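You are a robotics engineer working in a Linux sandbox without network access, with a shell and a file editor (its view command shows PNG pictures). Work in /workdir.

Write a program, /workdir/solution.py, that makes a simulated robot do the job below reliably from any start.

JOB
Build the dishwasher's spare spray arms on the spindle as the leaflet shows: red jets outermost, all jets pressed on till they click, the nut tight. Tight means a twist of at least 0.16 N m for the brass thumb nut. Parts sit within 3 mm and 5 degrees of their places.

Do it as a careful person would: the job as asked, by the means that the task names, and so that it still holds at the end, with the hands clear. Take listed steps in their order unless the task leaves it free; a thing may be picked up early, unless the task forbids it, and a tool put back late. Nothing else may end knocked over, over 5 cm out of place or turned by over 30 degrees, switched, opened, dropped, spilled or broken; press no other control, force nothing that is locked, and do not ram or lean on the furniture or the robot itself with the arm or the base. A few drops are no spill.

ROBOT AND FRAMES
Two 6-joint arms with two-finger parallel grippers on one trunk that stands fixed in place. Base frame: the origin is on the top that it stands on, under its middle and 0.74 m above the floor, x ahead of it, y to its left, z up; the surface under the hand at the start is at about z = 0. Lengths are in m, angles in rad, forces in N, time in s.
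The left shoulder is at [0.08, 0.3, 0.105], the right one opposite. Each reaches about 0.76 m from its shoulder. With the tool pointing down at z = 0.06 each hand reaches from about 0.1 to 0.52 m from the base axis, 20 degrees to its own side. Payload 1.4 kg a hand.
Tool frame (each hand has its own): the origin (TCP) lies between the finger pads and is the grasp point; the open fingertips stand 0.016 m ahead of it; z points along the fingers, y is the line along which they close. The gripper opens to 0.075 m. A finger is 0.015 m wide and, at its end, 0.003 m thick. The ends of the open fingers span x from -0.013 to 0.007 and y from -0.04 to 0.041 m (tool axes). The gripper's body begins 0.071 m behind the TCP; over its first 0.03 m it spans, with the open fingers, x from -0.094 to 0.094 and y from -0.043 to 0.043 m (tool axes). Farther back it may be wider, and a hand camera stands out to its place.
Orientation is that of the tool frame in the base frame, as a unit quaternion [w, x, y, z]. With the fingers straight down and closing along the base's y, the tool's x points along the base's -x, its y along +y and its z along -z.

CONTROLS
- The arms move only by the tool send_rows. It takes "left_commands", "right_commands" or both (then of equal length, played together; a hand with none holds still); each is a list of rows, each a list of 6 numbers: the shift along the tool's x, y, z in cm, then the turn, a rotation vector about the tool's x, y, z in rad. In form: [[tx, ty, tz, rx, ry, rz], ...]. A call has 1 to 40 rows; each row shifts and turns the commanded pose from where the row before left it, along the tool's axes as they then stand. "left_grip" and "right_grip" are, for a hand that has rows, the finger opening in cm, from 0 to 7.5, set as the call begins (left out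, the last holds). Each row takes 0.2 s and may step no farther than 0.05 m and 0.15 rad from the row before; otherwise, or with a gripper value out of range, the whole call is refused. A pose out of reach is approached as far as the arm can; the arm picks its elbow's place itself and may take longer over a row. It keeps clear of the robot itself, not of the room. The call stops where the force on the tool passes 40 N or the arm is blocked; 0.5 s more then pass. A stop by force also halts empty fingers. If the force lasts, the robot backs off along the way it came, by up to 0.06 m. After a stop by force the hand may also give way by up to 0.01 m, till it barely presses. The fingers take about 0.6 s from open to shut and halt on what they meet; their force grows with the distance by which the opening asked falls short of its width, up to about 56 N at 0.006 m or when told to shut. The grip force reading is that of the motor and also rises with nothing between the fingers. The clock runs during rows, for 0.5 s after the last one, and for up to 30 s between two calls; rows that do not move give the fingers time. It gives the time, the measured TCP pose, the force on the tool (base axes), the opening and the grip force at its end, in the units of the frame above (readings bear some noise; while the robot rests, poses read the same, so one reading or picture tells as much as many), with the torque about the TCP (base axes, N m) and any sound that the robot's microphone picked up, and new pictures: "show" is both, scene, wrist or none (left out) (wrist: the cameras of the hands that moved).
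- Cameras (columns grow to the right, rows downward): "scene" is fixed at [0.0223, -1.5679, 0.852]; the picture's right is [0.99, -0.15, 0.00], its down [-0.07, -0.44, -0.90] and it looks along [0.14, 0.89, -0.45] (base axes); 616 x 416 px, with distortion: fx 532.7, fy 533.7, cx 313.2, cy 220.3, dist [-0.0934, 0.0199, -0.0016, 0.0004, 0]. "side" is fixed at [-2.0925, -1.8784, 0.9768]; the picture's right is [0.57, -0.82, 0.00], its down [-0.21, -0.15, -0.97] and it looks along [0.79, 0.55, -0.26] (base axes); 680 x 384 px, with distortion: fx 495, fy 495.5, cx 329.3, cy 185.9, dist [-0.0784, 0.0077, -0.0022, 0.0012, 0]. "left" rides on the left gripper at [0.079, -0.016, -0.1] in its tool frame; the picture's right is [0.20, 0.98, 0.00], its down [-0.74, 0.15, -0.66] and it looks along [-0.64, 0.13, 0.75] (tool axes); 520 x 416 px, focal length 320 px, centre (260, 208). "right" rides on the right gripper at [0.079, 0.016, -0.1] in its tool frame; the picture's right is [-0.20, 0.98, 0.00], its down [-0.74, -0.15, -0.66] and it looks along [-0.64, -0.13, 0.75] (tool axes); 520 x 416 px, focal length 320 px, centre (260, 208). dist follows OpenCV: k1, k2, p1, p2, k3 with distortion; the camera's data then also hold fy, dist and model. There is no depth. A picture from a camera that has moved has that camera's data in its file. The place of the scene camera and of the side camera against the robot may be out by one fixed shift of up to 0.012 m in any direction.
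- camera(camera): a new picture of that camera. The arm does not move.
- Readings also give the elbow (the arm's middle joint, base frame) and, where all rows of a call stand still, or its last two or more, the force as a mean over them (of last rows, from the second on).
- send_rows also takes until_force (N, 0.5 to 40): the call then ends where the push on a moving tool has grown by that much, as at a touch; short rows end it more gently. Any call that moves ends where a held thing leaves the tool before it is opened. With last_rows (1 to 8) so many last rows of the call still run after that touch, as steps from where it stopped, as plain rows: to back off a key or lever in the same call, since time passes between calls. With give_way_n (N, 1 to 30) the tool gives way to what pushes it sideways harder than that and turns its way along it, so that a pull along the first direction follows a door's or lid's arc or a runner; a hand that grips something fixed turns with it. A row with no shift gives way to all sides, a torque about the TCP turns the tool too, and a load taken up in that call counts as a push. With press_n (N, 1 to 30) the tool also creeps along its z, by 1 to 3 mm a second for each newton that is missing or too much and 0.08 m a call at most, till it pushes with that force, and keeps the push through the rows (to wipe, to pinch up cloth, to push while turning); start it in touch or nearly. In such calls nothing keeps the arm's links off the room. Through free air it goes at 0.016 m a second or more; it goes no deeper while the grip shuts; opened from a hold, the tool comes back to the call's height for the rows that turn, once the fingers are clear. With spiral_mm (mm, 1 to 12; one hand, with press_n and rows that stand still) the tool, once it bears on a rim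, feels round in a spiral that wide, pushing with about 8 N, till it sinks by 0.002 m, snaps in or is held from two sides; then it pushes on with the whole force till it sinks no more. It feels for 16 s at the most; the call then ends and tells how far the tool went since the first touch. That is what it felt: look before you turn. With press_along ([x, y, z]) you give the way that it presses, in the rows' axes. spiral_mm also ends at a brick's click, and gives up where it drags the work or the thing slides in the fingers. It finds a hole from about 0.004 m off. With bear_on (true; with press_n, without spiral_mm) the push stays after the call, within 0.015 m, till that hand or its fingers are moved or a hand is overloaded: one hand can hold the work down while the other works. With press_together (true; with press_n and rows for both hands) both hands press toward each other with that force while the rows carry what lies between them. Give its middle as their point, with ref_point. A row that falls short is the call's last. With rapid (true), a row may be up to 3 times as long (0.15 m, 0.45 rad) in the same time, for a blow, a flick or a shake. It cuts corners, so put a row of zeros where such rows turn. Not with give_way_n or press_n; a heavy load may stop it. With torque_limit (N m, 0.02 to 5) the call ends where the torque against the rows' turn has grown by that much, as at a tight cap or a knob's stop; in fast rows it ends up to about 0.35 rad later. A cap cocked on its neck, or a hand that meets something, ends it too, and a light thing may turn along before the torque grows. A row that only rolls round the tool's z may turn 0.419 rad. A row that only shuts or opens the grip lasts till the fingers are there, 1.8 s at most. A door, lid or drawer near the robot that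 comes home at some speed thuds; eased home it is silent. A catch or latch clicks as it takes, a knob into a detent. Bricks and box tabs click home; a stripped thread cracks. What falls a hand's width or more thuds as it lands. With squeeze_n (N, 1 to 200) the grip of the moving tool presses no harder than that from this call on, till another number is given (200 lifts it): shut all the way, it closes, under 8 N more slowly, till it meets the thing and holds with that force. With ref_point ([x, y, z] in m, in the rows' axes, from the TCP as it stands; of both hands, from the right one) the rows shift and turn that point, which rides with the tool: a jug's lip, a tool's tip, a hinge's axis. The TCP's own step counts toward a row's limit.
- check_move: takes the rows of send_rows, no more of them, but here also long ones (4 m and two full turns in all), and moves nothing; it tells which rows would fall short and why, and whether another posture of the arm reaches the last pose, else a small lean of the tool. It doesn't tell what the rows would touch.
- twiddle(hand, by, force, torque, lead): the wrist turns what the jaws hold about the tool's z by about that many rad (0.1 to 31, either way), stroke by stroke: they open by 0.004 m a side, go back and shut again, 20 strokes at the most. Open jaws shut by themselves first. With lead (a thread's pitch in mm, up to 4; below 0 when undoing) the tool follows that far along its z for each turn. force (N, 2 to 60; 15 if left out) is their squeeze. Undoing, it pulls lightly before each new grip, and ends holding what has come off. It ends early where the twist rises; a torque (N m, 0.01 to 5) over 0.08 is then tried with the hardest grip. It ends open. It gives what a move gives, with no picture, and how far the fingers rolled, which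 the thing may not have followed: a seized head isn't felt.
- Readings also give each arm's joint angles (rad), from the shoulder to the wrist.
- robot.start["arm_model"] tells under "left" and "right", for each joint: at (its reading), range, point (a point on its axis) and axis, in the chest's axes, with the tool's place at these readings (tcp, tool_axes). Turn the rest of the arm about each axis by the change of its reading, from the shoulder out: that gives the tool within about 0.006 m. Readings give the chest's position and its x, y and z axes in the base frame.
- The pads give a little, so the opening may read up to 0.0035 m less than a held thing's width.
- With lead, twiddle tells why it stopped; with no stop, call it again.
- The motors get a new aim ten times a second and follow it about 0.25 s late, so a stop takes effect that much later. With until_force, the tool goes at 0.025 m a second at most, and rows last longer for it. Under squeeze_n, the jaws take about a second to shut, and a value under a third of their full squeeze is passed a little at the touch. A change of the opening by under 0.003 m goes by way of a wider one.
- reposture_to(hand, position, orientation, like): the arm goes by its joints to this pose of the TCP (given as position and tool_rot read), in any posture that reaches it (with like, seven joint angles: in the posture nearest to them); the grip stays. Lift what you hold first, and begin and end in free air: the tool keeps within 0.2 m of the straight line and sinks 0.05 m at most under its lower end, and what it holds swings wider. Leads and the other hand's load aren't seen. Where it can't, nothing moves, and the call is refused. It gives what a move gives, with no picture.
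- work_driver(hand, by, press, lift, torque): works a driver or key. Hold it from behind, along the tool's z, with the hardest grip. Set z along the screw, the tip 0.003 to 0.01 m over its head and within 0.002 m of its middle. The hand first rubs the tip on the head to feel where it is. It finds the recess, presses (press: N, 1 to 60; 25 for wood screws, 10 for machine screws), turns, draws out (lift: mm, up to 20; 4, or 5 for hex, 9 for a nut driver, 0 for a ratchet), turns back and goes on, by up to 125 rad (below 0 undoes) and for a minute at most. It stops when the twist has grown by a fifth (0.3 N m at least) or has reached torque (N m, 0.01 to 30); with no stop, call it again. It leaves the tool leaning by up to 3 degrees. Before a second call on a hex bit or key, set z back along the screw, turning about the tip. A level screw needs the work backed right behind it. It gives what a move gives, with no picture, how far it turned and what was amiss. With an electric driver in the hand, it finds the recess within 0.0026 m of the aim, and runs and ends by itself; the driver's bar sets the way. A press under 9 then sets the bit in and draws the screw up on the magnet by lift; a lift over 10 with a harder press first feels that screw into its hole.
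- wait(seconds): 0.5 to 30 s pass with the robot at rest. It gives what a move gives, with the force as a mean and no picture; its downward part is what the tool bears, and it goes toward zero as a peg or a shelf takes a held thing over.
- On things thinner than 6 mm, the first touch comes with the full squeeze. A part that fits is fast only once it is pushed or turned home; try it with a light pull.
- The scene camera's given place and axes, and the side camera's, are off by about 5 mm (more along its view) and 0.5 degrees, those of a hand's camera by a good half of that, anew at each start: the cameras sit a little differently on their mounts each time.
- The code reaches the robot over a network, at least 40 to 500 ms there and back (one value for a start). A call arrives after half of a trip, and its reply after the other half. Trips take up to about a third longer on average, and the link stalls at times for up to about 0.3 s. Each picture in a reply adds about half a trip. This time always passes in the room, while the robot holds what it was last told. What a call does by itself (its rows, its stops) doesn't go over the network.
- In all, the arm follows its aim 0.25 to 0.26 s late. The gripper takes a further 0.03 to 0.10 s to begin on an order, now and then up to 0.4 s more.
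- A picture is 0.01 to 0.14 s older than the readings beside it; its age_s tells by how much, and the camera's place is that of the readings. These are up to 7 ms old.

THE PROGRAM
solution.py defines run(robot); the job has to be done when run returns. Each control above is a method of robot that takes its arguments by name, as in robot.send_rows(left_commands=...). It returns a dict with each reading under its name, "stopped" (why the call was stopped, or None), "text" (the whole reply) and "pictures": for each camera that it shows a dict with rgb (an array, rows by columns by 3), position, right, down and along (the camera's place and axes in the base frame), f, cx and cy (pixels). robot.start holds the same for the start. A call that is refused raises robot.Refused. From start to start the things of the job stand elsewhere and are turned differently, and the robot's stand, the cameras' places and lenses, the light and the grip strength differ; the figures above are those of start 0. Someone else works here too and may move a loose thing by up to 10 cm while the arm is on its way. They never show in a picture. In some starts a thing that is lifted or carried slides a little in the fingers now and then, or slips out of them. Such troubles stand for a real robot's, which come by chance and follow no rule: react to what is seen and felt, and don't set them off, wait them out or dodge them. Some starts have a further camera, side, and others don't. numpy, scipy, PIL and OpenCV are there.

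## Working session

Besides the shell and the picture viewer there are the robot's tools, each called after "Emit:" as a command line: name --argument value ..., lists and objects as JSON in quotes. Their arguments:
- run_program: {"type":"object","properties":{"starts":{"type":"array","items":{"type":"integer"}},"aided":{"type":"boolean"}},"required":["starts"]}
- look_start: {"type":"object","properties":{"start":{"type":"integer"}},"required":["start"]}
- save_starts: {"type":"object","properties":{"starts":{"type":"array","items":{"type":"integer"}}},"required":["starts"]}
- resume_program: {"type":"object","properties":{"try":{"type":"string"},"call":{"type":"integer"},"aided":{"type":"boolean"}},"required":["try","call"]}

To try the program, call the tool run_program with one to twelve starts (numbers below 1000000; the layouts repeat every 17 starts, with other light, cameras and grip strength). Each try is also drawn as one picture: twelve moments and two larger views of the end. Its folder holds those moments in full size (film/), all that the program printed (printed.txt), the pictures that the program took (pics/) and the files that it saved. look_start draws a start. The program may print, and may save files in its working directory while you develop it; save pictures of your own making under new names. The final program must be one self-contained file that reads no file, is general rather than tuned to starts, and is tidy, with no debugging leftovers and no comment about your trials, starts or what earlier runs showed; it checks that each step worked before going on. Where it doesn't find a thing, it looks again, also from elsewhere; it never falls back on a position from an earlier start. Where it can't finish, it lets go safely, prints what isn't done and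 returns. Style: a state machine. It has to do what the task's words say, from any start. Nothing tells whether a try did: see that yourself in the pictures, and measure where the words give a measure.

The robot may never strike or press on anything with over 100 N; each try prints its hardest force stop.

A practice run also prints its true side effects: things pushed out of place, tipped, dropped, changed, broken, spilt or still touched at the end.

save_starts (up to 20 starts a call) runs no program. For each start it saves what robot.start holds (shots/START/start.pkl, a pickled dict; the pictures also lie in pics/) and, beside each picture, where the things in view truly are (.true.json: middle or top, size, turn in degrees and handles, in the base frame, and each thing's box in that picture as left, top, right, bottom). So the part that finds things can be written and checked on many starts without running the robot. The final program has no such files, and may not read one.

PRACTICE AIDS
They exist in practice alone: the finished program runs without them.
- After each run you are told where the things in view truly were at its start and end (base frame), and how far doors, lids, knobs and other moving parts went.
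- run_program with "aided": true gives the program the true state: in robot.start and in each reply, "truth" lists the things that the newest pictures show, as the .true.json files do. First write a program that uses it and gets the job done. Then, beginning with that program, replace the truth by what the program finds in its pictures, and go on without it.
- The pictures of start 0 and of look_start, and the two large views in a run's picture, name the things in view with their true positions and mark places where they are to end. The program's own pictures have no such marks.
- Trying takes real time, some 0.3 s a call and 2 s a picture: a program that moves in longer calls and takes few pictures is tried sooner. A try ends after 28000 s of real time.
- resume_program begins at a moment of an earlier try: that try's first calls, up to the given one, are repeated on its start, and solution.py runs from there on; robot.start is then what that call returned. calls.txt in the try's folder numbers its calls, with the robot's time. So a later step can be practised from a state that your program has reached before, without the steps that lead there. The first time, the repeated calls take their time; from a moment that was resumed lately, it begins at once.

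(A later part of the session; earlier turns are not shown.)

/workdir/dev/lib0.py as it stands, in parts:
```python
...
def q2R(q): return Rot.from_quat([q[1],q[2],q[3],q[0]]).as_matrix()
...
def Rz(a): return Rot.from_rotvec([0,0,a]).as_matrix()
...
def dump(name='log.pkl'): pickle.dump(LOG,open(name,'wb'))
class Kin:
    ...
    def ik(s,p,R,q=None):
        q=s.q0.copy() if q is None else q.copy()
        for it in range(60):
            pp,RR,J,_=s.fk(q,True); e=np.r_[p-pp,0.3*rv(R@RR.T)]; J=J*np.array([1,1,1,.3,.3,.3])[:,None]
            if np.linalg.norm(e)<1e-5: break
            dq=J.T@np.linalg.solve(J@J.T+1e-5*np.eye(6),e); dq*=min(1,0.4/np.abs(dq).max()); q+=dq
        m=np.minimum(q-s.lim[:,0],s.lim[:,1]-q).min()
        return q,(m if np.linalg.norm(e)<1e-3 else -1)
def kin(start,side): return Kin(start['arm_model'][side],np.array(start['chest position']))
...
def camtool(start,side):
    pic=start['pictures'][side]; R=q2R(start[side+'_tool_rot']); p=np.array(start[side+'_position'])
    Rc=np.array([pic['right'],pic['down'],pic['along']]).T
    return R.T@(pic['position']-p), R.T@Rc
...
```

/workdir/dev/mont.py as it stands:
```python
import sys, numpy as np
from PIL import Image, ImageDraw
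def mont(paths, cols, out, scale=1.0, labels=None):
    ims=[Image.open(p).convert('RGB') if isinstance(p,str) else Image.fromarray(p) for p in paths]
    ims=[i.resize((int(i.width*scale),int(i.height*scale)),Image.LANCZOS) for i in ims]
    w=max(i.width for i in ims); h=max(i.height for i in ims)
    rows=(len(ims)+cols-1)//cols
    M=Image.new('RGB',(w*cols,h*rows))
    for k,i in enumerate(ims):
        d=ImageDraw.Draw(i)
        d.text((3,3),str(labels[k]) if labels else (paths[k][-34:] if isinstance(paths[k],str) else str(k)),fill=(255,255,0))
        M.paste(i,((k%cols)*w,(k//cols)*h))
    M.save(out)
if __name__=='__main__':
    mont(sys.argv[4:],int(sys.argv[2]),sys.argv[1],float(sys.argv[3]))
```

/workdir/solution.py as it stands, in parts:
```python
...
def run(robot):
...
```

View /workdir/pics/m1.png

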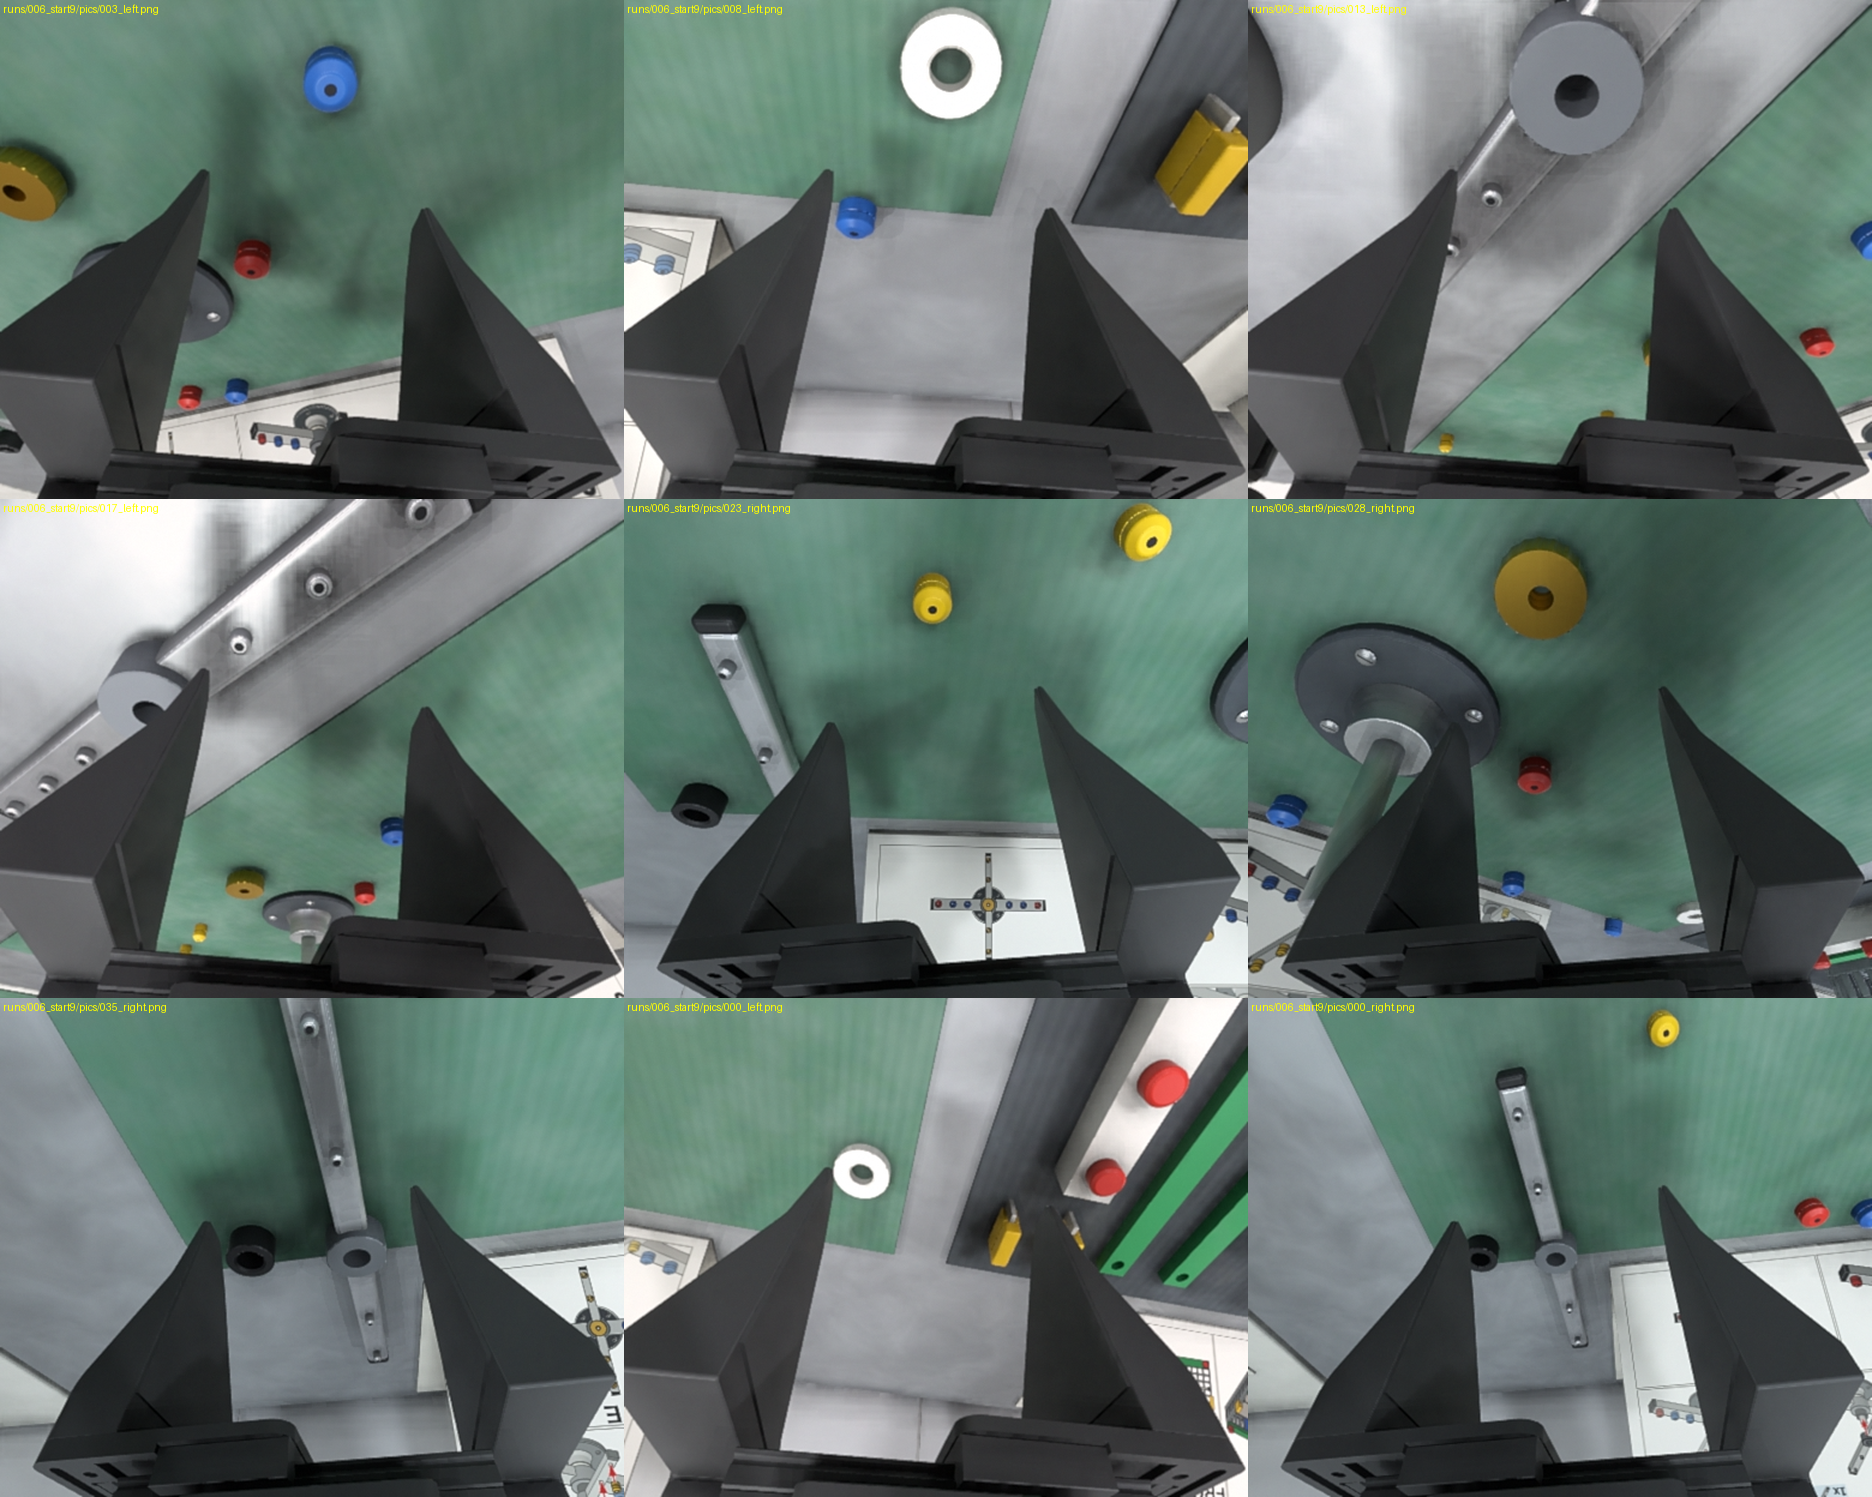

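```bash
cd /workdir && cat > dev/cal3.py <<'E'
import sys; sys.path.insert(0,'dev')
from lib0 import *
from scipy.optimize import least_squares
np.set_printoptions(precision=2,suppress=True,linewidth=250)
BL=np.radians([.2,.05,.03,.06,.12,.07])
def skew(a): return np.array([[0,-a[2],a[1]],[a[2],0,-a[0]],[-a[1],a[0],0]])
def fkv(K,Q):
    R=np.broadcast_to(np.eye(3),(len(Q),3,3)); t=np.zeros((len(Q),3))
    for i in range(6):
        S=skew(K.ax[i]); a=(Q[:,i]-K.q0[i])[:,None,None]; Ri=np.eye(3)+np.sin(a)*S+(1-np.cos(a))*(S@S)
        t=t+np.einsum('nij,nj->ni',R,K.pt[i]-Ri@K.pt[i]); R=R@Ri
    return R@K.p0+t,R@K.R0
def tool(K,x,Q,E):
    p,R=fkv(K,Q+x[:6]-x[18:24]*np.tanh(E/0.005)); W=Rot.from_rotvec(x[15:18]).as_matrix()
    return (p-K.pt[0])@W.T+K.pt[0]+x[12:15],W@R
def camera(K,c,Rc,x,Q,E):
    p,R=tool(K,x,Q,E); return p+R@(c+x[6:9]),R@Rc@Rot.from_rotvec(x[9:12]).as_matrix()
SIG=np.r_[np.radians([.5,1.2,1.2,5,1.2,3]),[.004]*3,np.radians([.35]*3),[.02,.005,.005],np.radians([1,1,.5]),np.radians([.1]*6)]
X0=np.r_[np.zeros(18),BL]
if __name__=='__main__':
  out={}
  for s in (9,16,4):
    st,P,names,obs=pickle.load(open(f'runs/007_start{s}/obs.pkl','rb'))
    for side in ('left','right'):
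        K=kin(st,side); c,Rc=camtool(st,side)
        Q=[];E=[];UV=[];NM=[]
        for v,(sd,d,o,cp,cR) in enumerate(obs):
            if sd!=side or not o: continue
            q0=np.array(d[side+'_joint angles'])[K.idx]
            q,_=K.ik(np.array(d[side+'_position']),q2R(d[side+'_tool_rot']),q0); qc,_=K.ik(cp,cR,q0)
            for n,uv in o: Q.append(q);E.append(qc-q);UV.append(uv);NM.append([n!=m for m in names])
        Q,E,UV,NM=map(np.array,(Q,E,UV,NM))
        def proj(x,PP):
            p,R=camera(K,c,Rc,x,Q,E); X=np.einsum('nkj,nji->nki',PP-p[:,None],R)
            return X[...,:2]/X[...,2:]*319.7+[259.5,207.5]
        x=X0.copy()
        for gate in (90,50,25,12,8,4):
            D=np.linalg.norm(proj(x,P[None])-UV[:,None],axis=2)+1e3*NM; J=D.argmin(1); ok=D.min(1)<gate
            res=lambda x: np.r_[(proj(x,P[J][:,None])[:,0]-UV)[ok].ravel(),(x-X0)/SIG*0.5]
            r=least_squares(res,x,loss='soft_l1',f_scale=gate/8,max_nfev=30,x_scale=SIG); x=r.x
        print(s,side,ok.sum(),len(ok),np.median(np.abs(r.fun[:-24])).round(2),'off',np.degrees(x[:6]),'cam',x[6:9]*1e3,np.degrees(x[9:12]),'base',x[12:15]*1e3,np.degrees(x[15:18]),'bl',np.degrees(x[18:]))
        out[s,side]=x
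  pickle.dump(out,open('dev/cal.pkl','wb'))
E
OMP_NUM_THREADS=1 python3 dev/cal3.py; cat runs/004_start9/pics/036_right.json; cat runs/004_start9/calls.txt | tail -12; ls runs/004_start9 runs/006_start9
```

```text
9 left 63 74 0.3 off [-0.13  0.79 -0.17 -1.04 -0.57  0.66] cam [-0.84 -0.   -2.23] [-0.39 -0.04 -0.04] base [-3.76  0.86 -3.28] [ 0.41 -1.02  0.13] bl [0.27 0.04 0.01 0.06 0.11 0.06]
9 right 93 97 0.39 off [-0.33 -0.39 -0.28 -2.82 -1.05 -4.78] cam [ 4.83  0.21 -2.93] [ 0.35 -0.09 -0.13] base [-13.61   2.79  -1.14] [-0.96 -0.21 -0.33] bl [ 0.19 -0.03  0.02  0.06  0.15  0.06]
16 left 104 104 0.47 off [ 0.13  0.29 -1.12  8.65  1.55 -1.17] cam [ 3.17 -1.61 -3.7 ] [-0.73 -0.15 -0.08] base [ 31.68  -6.87 -16.53] [ 0.81 -0.29 -0.13] bl [ 0.22  0.11  0.04  0.06  0.09 -0.01]
16 right 122 124 0.36 off [ 0.11  0.76  0.08 -0.25  0.7  -0.52] cam [ 2.44 -0.99 -3.8 ] [-0.03  0.06  0.07] base [ 0.44  1.92 -2.54] [-0.24 -0.88  0.11] bl [0.2  0.03 0.03 0.01 0.09 0.06]
4 left 99 100 0.41 off [-0.08  1.13 -0.47  2.24 -0.51  0.8 ] cam [  6.86   0.47 -10.41] [ 0.03 -0.01 -0.04] base [ 8.31  0.43 -7.  ] [ 0.19 -1.01  0.08] bl [0.13 0.12 0.07 0.11 0.09 0.06]
4 right 80 82 0.47 off [-0.14  1.44  0.41  2.01 -0.05 -1.27] cam [ 5.53 -0.64 -4.11] [-0.43  0.12  0.11] base [10.74  2.11 -3.98] [-0.54 -1.94 -0.14] bl [ 0.09 -0.01  0.01  0.04  0.18  0.09]
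{"position": [0.28, -0.1107, 0.2209], "right": [-0.3991, 0.916, 0.0389], "down": [0.5632, 0.2115, 0.7988], "along": [0.7236, 0.3407, -0.6004], "f": 319.7, "cx": 260.0, "cy": 208.0, "age_s": 0.028}25 20.4 s reposture_to
26 20.6 s camera
27 21.9 s reposture_to
28 22.1 s camera
29 23.4 s reposture_to
30 23.6 s camera
31 25.1 s reposture_to
32 25.3 s camera
33 26.9 s reposture_to
34 27.1 s camera
35 28.4 s reposture_to
36 28.6 s camera
runs/004_start9:
calls.txt
film
film.png
log.pkl
pics
printed.txt
solution.py

runs/006_start9:
calls.txt
film
film.png
log.pkl
pics
printed.txt
solution.py
```

```bash
cd /workdir && cat > dev/views.py <<'E'
import sys; sys.path.insert(0,'dev')
from cal3 import *
import cv2
CAL=pickle.load(open('dev/cal.pkl','rb'))
def views(run):
    s=int(run.split('start')[1]); st=pickle.load(open(f'shots/{s}/start.pkl','rb')); L=pickle.load(open(run+'/log.pkl','rb')); out=[]; last={}
    for tag,side,cp,cR,d in L:
        if side+'_position' in d: last[side]=d
        if side in d.get('pictures',{}) and side in last:
            r=last[side]; K=kin(st,side); c,Rc=camtool(st,side); q0=np.array(r[side+'_joint angles'])[K.idx]
            q,_=K.ik(np.array(r[side+'_position']),q2R(r[side+'_tool_rot']),q0); qc,_=K.ik(cp,cR,q0)
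            p,R=camera(K,c,Rc,CAL[s,side],q[None],(qc-q)[None]); out.append((d['pictures'][side]['rgb'],p[0],R[0],side,tag))
    return out
def proj(v,P):
    X=(np.asarray(P)-v[1])@v[2]; return X[...,:2]/X[...,2:]*319.7+[259.5,207.5]
def back(v,uv,z):
    r=v[2]@np.r_[(np.array(uv)-[259.5,207.5])/319.7,1]; return v[1]+r*(z-v[1][2])/r[2]
def tri(obs):
    A=0;b=0
    for v,uv in obs:
        r=v[2]@np.r_[(np.array(uv)-[259.5,207.5])/319.7,1]; r/=np.linalg.norm(r); M=np.eye(3)-np.outer(r,r); A=A+M; b=b+M@v[1]
    P=np.linalg.solve(A,b); return P,[np.round(proj(v,P)-uv,1) for v,uv in obs]
def circ(c,r,n=60):
    a=np.linspace(0,2*np.pi,n,endpoint=False); return np.array(c)+r*np.c_[np.cos(a),np.sin(a),0*a]
def crop(v,uv,half,k,pts=()):
    M=np.array([[k,0,k*(half-uv[0])],[0,k,k*(half-uv[1])]],float); im=cv2.warpAffine(v[0],M,(2*half*k,2*half*k),flags=cv2.INTER_CUBIC)
    for P in pts:
        for u in np.atleast_2d(proj(v,P))@M[:,:2].T+M[:,2]: cv2.circle(im,(int(round(u[0])),int(round(u[1]))),1,(255,0,255),-1)
    return im
E
cat > /tmp/a.py <<'E'
import sys; sys.path.insert(0,'dev')
from views import *
from mont import mont
np.set_printoptions(precision=4)
V=views('runs/004_start9'); print(len(V))
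a,b,c=V[-3:]
P,e=tri([(a,(360/1.5,266/1.5)),(b,((1143-780)/1.5,272/1.5)),(c,(382/1.5,(979-624)/1.5))]); print(P,e)
P,e=tri([(a,(360/1.5,118/1.5)),(b,((1130-780)/1.5,90/1.5)),(c,(362/1.5,(787-624)/1.5))]); print(P,e)
V2=views('runs/007_start9')+views('runs/006_start9')
S=[]
for i,v in enumerate(V2):
    u=proj(v,[[P[0],P[1],0.0],[P[0],P[1],0.095]])
    if (u>10).all() and (u[:,0]<510).all() and (u[:,1]<300).all() and ((P-v[1])@v[2])[2]>0: S.append(crop(v,u.mean(0),80,2))
print(len(S)); mont(S[:20],5,'pics/m1.png')
E
OMP_NUM_THREADS=1 python3 /tmp/a.py
```

```text
18
[ 0.4079 -0.0507  0.1032] [array([-0. , -2.5]), array([0.5, 3.9]), array([-0.3, -2.1])]
[ 0.416  -0.0468  0.0027] [array([ 0.2, -2.5]), array([0.1, 4.8]), array([-0.2, -2.6])]
38
```

View /workdir/pics/m1.png

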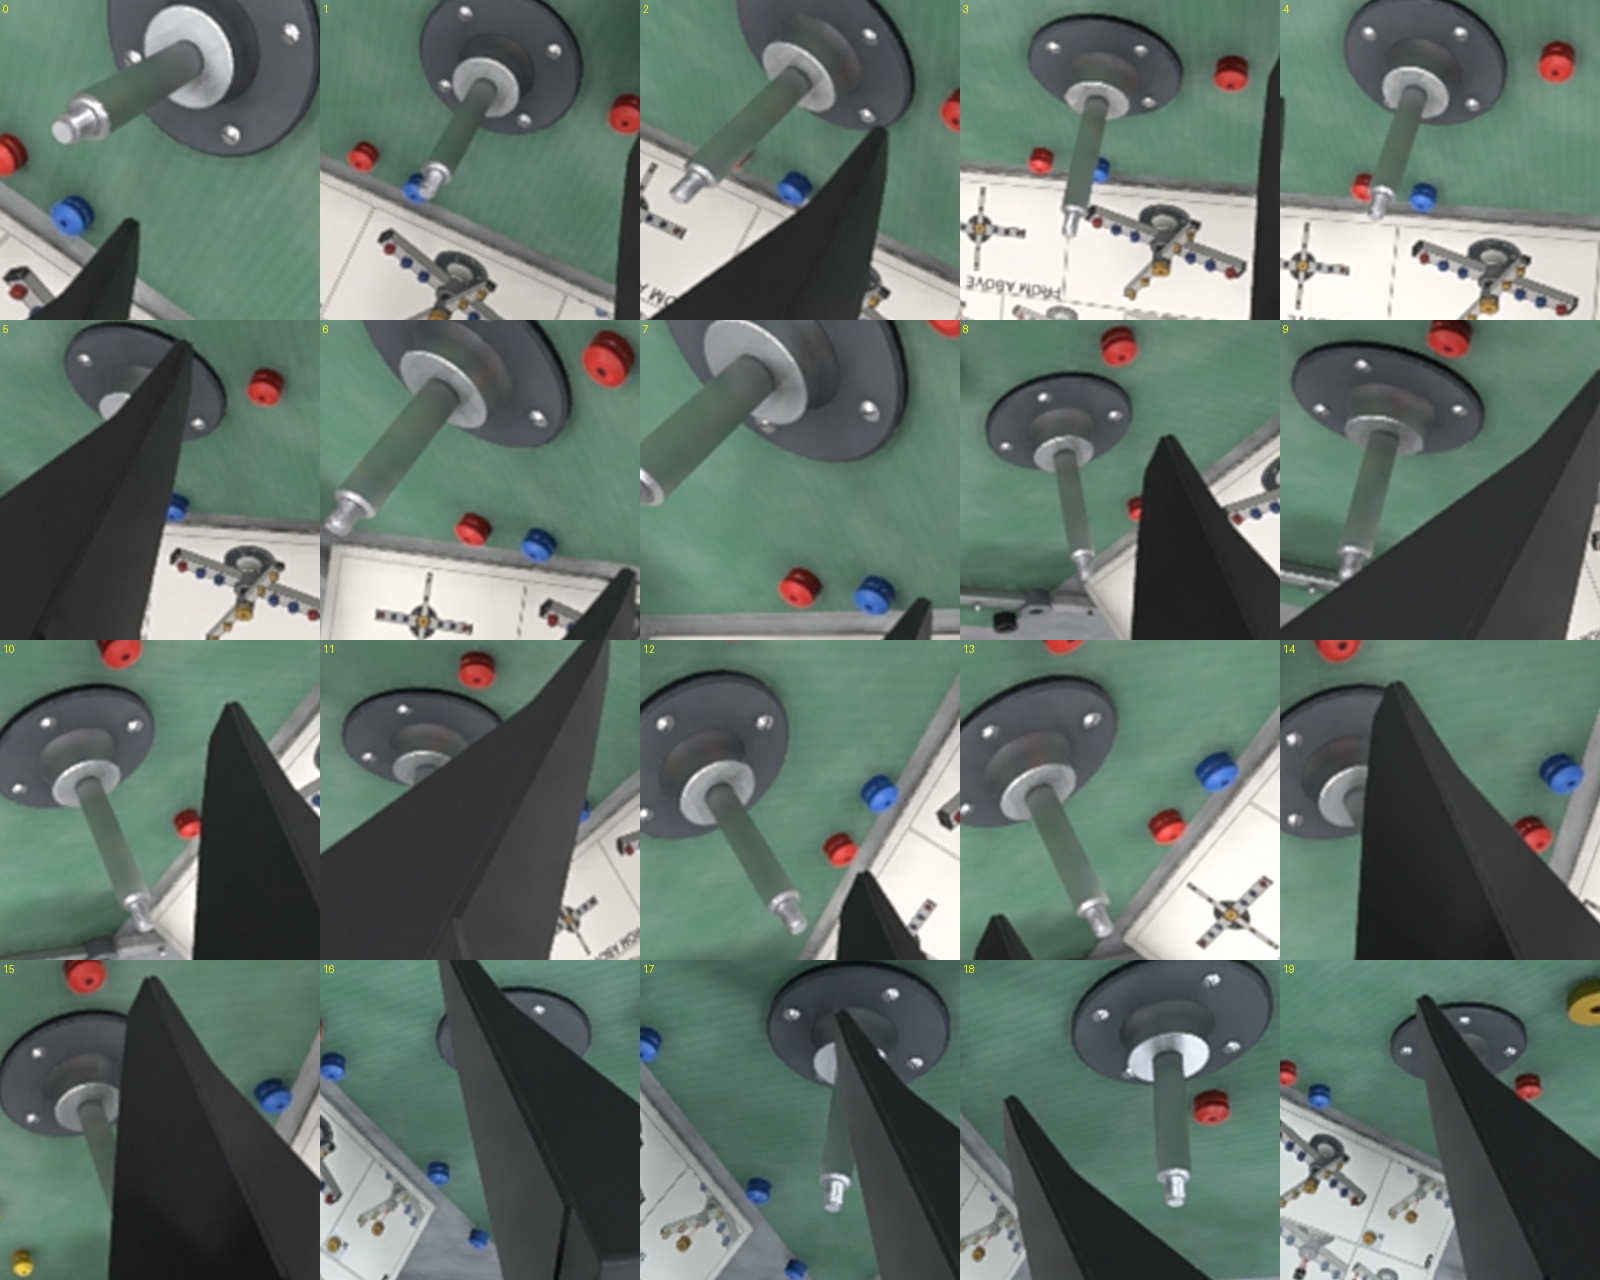

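```bash
cd /workdir && cat > /tmp/a.py <<'E'
import sys; sys.path.insert(0,'dev')
from views import *
from mont import mont
from scipy import ndimage as ndi
from scipy.optimize import minimize
np.set_printoptions(precision=4)
P=np.array([0.4079,-0.0507,0.1032])
V2=views('runs/007_start9')+views('runs/006_start9')
S=[];C=[]
for i,v in enumerate(V2):
    u=proj(v,[[P[0],P[1],0.0],[P[0],P[1],0.095]])
    if (u>10).all() and (u[:,0]<510).all() and (u[:,1]<300).all() and ((P-v[1])@v[2])[2]>0: S.append(v);C.append(u.mean(0))
def o(k,x,y): return S[k],C[k]+(np.array([x%320,y%320])/2-80)
print(tri([o(0,63,130),o(2,680,196),o(18,1175,1201),o(12,797,929),o(13,1103,933),o(17,833,1205)]))
print(tri([o(0,189,57),o(2,798,76),o(18,1168,1057),o(12,717,792),o(13,1037,792),o(1,485,87)]))
def fit(V,x0,free=(0,1,2,3),sig=1.0):
    G=[]
    for v in V:
        g=cv2.GaussianBlur(v[0].astype(np.float32),(0,0),sig); G.append((cv2.Sobel(g,-1,1,0)/8,cv2.Sobel(g,-1,0,1)/8))
    def cost(y):
        x=np.array(x0,float); x[list(free)]+=y/1000; s=0
        for v,(gx,gy) in zip(V,G):
            u=proj(v,circ(x[:3],x[3],90)); t=np.roll(u,1,0)-np.roll(u,-1,0); t/=np.linalg.norm(t,axis=1)[:,None]
            m=u.astype(np.float32)[None]; a=cv2.remap(gx,m,None,cv2.INTER_LINEAR)[0]; b=cv2.remap(gy,m,None,cv2.INTER_LINEAR)[0]
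            s+=np.sqrt(np.linalg.norm(a*t[:,1:]-b*t[:,:1],axis=1)).mean()
        return -s/len(V)
    r=minimize(cost,np.zeros(len(free)),method='Nelder-Mead',options=dict(initial_simplex=np.vstack([np.zeros(len(free)),np.eye(len(free))*0.7]),xatol=.02,fatol=1e-4))
    x=np.array(x0,float); x[list(free)]+=r.x/1000; return x,-r.fun
good=[S[k] for k in (0,1,2,3,4,6,7,8,10,12,13,18)]
T,_=tri([o(0,189,57),o(2,798,76),o(18,1168,1057),o(12,717,792),o(13,1037,792),o(1,485,87)])
col=fit(good,[*T,0.016]); print('collar',col); c=col[0][:2]
for z in (0.006,0.009,.012):
  for r in (0.038,0.04,0.042): print('base',fit(good,[*c,z,r]))
for z in (0.088,0.091,0.094,0.097): print('shoulder',fit(good,[*c,z,0.006],(2,3)))
for z in (0.1,0.103,0.106): print('tip',fit(good,[*c,z,0.003],(2,3)))
E
OMP_NUM_THREADS=1 python3 /tmp/a.py
```

```text
(array([ 0.3819, -0.0634,  0.1103]), [array([ 0.2, -1.4]), array([-2.5, -0.3]), array([1.1, 0.5]), array([ 0. , -0.9]), array([ 0.7, -1.5]), array([-1.2,  0.4])])
(array([ 0.381 , -0.0638,  0.0285]), [array([0.5, 0.3]), array([ 0.6, -0.5]), array([ 1.1, -0.6]), array([0.6, 0.7]), array([1.4, 0.2]), array([-0.2, -0.6])])
collar (array([ 0.3838, -0.0633,  0.0293,  0.0133]), np.float64(4.005879185436094))
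base (array([ 0.3891, -0.0605,  0.0052,  0.0475]), np.float64(3.703503108396545))
base (array([ 0.3855, -0.0592,  0.0012,  0.042 ]), np.float64(2.863568869972793))
base (array([ 0.3891, -0.0605,  0.0052,  0.0475]), np.float64(3.7032165827625305))
base (array([ 0.3834, -0.0663,  0.0085,  0.0398]), np.float64(2.419990413023351))
base (array([ 0.3891, -0.0605,  0.0051,  0.0475]), np.float64(3.703163355528113))
base (array([ 0.3891, -0.0605,  0.0051,  0.0475]), np.float64(3.7028875054483845))
base (array([ 0.3891, -0.0604,  0.0052,  0.0475]), np.float64(3.703217039440353))
base (array([ 0.3891, -0.0605,  0.0052,  0.0475]), np.float64(3.7031053571482277))
base (array([ 0.3913, -0.064 ,  0.0011,  0.0482]), np.float64(3.2258807894134556))
shoulder (array([ 0.3838, -0.0633,  0.0971,  0.0062]), np.float64(3.101922182775184))
shoulder (array([ 0.3838, -0.0633,  0.0961, -0.    ]), np.float64(4.098346495934442))
shoulder (array([ 0.3838, -0.0633,  0.0962,  0.    ]), np.float64(4.093548891669545))
shoulder (array([ 0.3838, -0.0633,  0.0971,  0.0062]), np.float64(3.1017082594653242))
tip (array([ 0.3838, -0.0633,  0.0962,  0.    ]), np.float64(4.093830377372149))
tip (array([ 0.3838, -0.0633,  0.0962,  0.    ]), np.float64(4.093563068376539))
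tip (array([ 0.3838, -0.0633,  0.0965,  0.0006]), np.float64(4.0762890877143905))
```

```bash
cd /workdir && cat > /tmp/b.py <<'E'
import sys; sys.path.insert(0,'dev')
from views import *
from mont import mont
np.set_printoptions(precision=4)
P=np.array([0.4079,-0.0507,0.1032])
V2=views('runs/007_start9')+views('runs/006_start9')
S=[];C=[]
for i,v in enumerate(V2):
    u=proj(v,[[P[0],P[1],0.0],[P[0],P[1],0.095]])
    if (u>10).all() and (u[:,0]<510).all() and (u[:,1]<300).all() and ((P-v[1])@v[2])[2]>0: S.append(v);C.append(u.mean(0))
c=[0.3814,-0.0636]
pts=[circ(c+[0.009],0.042),circ(c+[0.003],0.042),circ(c+[0.029],0.016),circ(c+[0.029],0.006,20),circ(c+[0.099],0.006,20),circ(c+[0.111],0.003,12)]
mont([crop(S[k],proj(S[k],c+[0.06]),85,4,pts) for k in (0,2,6,12,18,10)],3,'pics/m1.png')
E
OMP_NUM_THREADS=1 python3 /tmp/b.py
```

```text
(no output)
```

View /workdir/pics/m1.png

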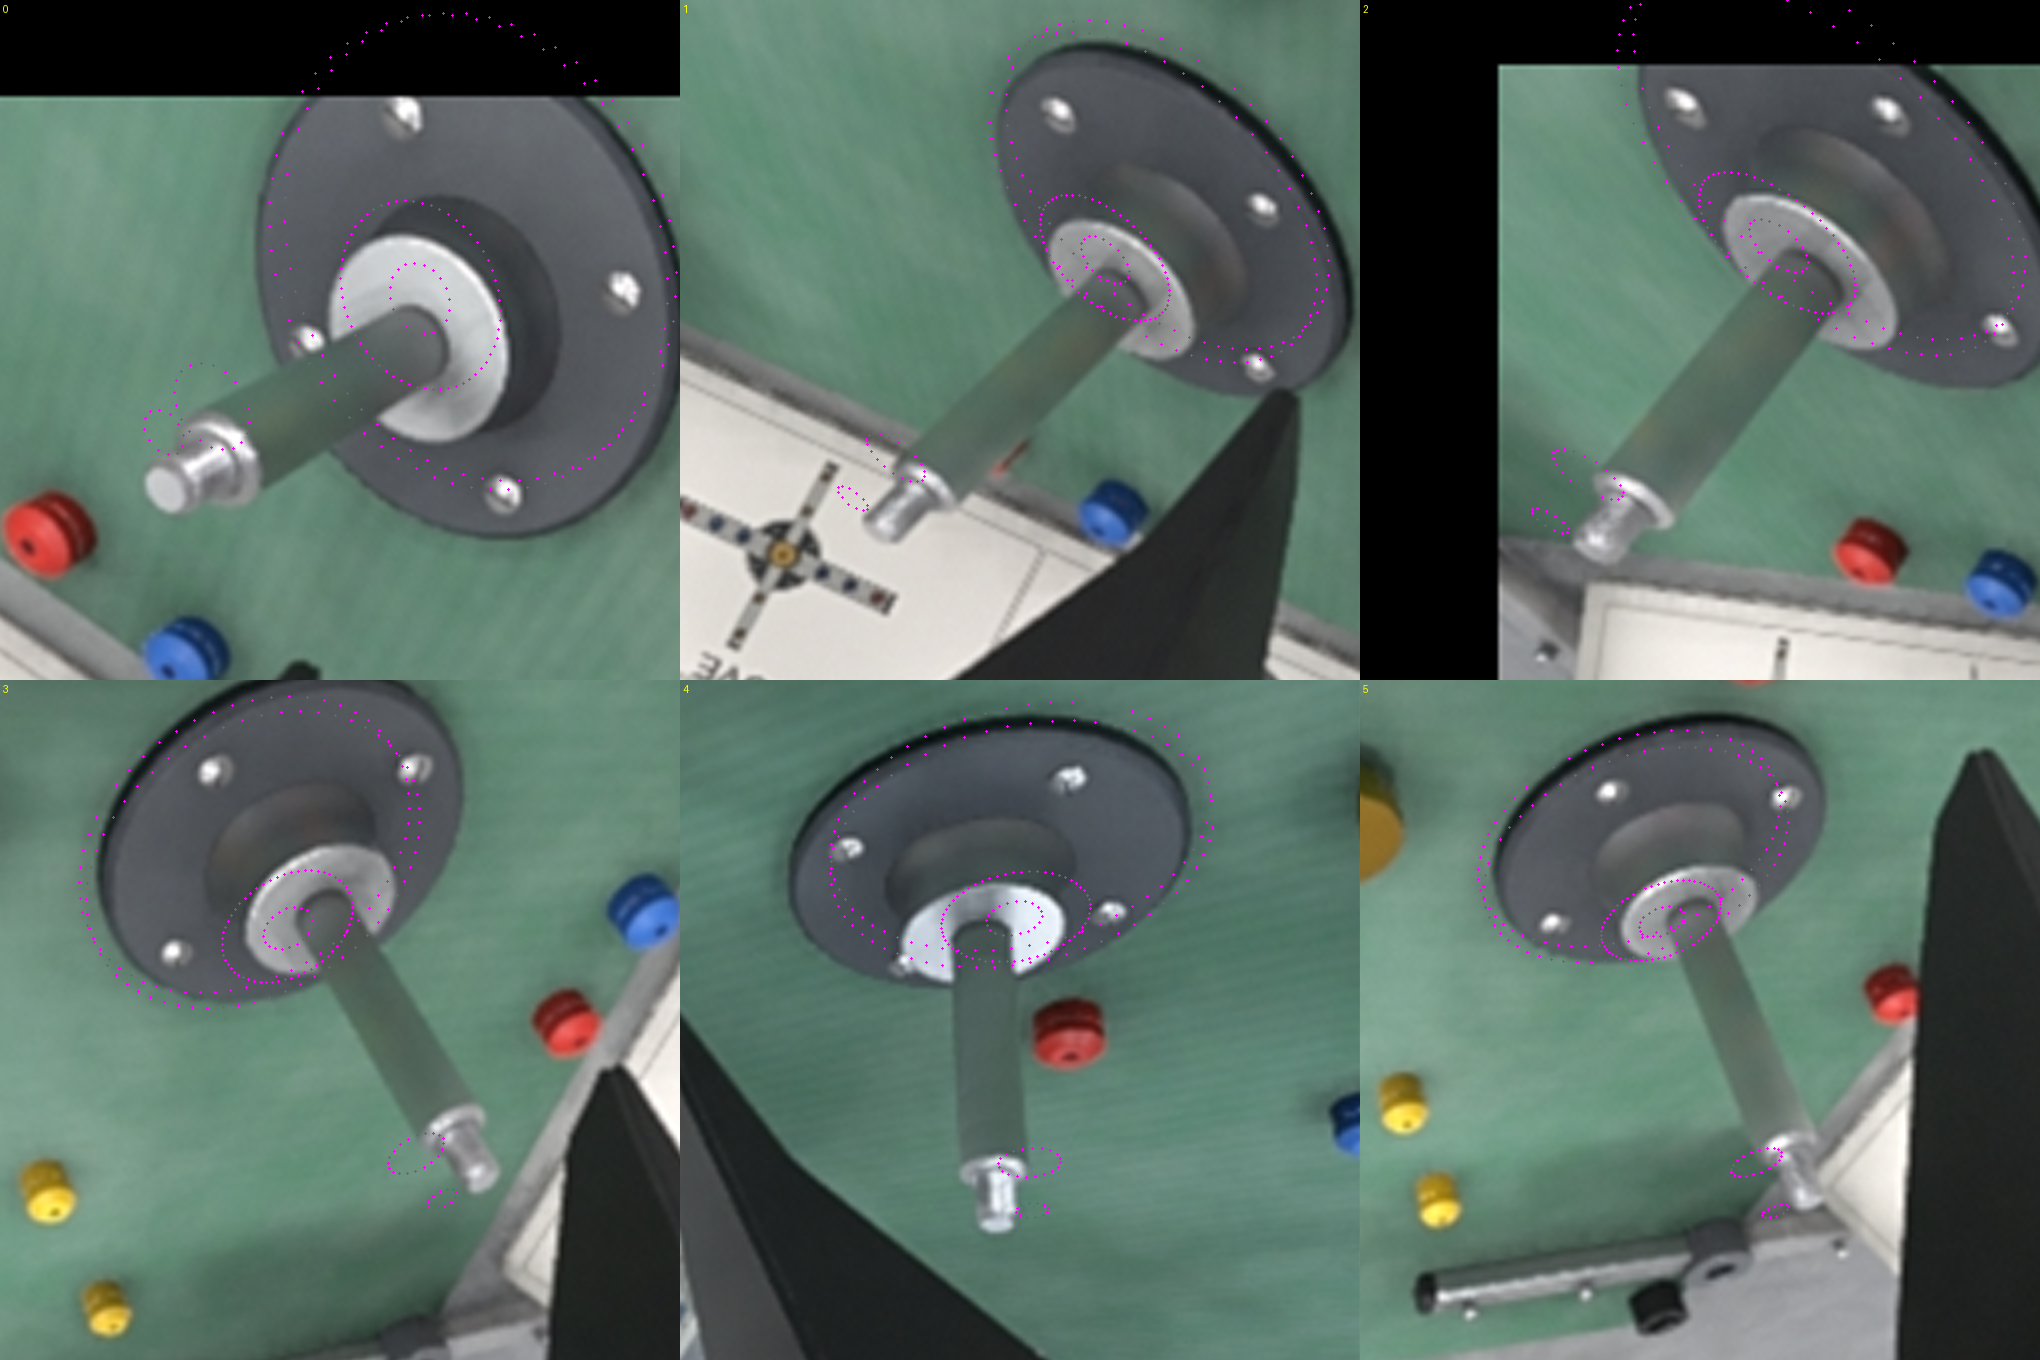

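```bash
cd /workdir && cat >> /tmp/b.py <<'E'
ks=(0,2,6,12,18,10)
def o(j,x,y): return S[ks[j]],proj(S[ks[j]],[0.3814,-0.0636,0.06])+(np.array([x%680,y%680])/4-85)
print(tri([o(0,168,492),o(1,884,529),o(2,1597,549),o(3,481,1180),o(4,996,1223),o(5,1807,1198)]))
T=tri([o(0,420,338),o(1,1122,290),o(2,1810,272),o(3,322,909),o(4,983,935),o(5,1689,912)]);print(T)
print(tri([o(0,220,461),o(1,921,484),o(2,1635,501),o(3,456,1127),o(4,994,1172),o(5,1789,1151)]))
c=list(T[0][:2])
pts=[circ(c+[0.009],0.045),circ(c+[0.003],0.045),circ(c+[0.029],0.017),circ(c+[0.029],0.0065,20),circ(c+[0.099],0.0065,20),circ(c+[0.111],0.003,12),circ(c+[0.009],0.021)]
mont([crop(S[k],proj(S[k],c+[0.06]),85,4,pts) for k in (0,2,6,12,18,10)],3,'pics/m1.png',0.8)
E
OMP_NUM_THREADS=1 python3 /tmp/b.py
```

```text
(array([ 0.3889, -0.0601,  0.1106]), [array([ 1.1, -0.5]), array([-1.1,  0. ]), array([0. , 0.4]), array([-0.2,  0. ]), array([ 0.3, -0.5]), array([ 0.9, -0.2])])
(array([ 0.3885, -0.0602,  0.0284]), [array([0.1, 1.1]), array([-0. , -0.3]), array([0.7, 0.9]), array([-0.9,  1. ]), array([ 0.6, -0.4]), array([ 0.2, -0.3])])
(array([ 0.389 , -0.0602,  0.0978]), [array([0.1, 0.1]), array([0.5, 0.6]), array([0. , 0.5]), array([-1.1,  1.4]), array([ 0.1, -0.2]), array([ 0.2, -1.1])])
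```

View /workdir/pics/m1.png

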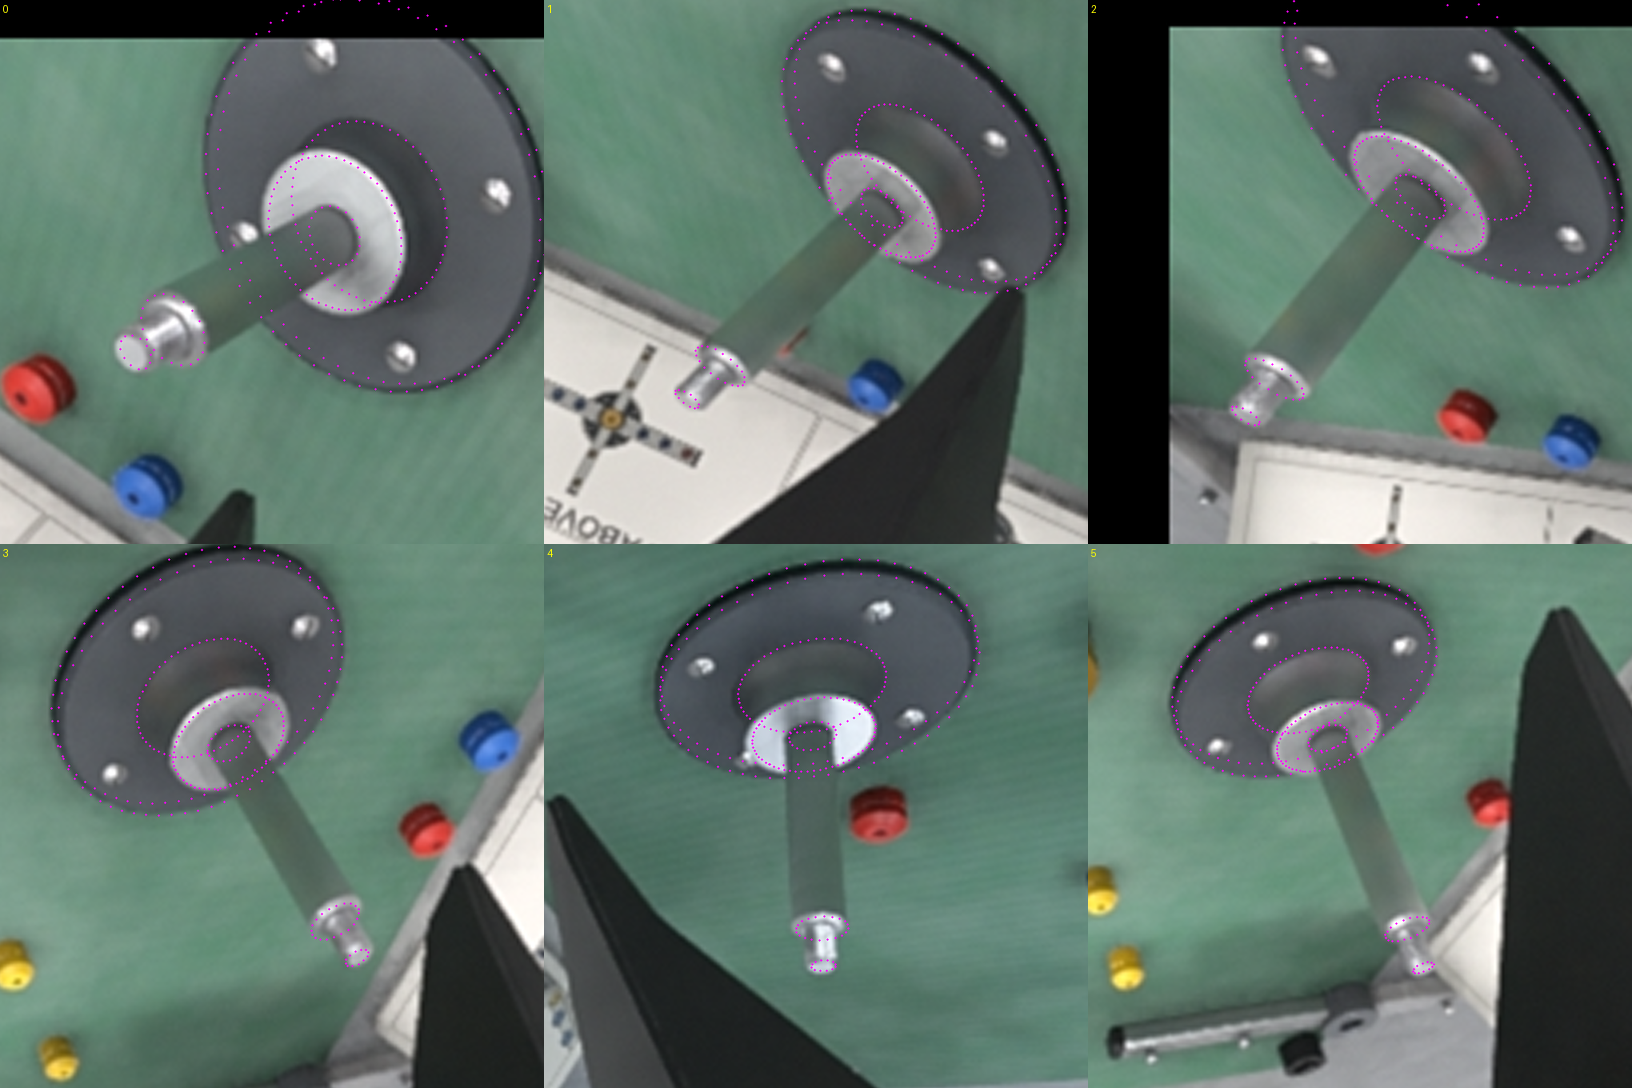

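```bash
cd /workdir
cat > /tmp/c.py <<'E'
import sys; sys.path.insert(0,'dev')
from views import *
from mont import mont
np.set_printoptions(precision=4)
V=views('runs/006_start9')
def rect(v,c,yaw,z,L=0.17,W=0.04,res=0.0002):
    xs=np.arange(-L,L,res); ys=np.arange(-W,W,res); X,Y=np.meshgrid(xs,ys); R=Rz(np.radians(yaw))
    P=np.stack([X,-Y,0*X],-1)@R.T+[c[0],c[1],z]; u=proj(v,P).astype(np.float32); im=cv2.remap(v[0],u,None,cv2.INTER_CUBIC)
    for x in np.arange(-160,161,10):
        i=int(round((x/1000+L)/res)); cv2.line(im,(i,0),(i,25 if x%50==0 else 12),(255,0,255),1)
    return im
ims=[rect(V[2],(0.14,0.075),-96,0.026),rect(V[3],(0.14,0.075),-96,0.026),rect(V[4],(0.508,-0.31),-177,0.023),rect(V[6],(0.508,-0.31),-177,0.023)]
mont(ims,1,'pics/m1.png')
E
OMP_NUM_THREADS=1 python3 /tmp/c.py
```

```text
(no output)
```

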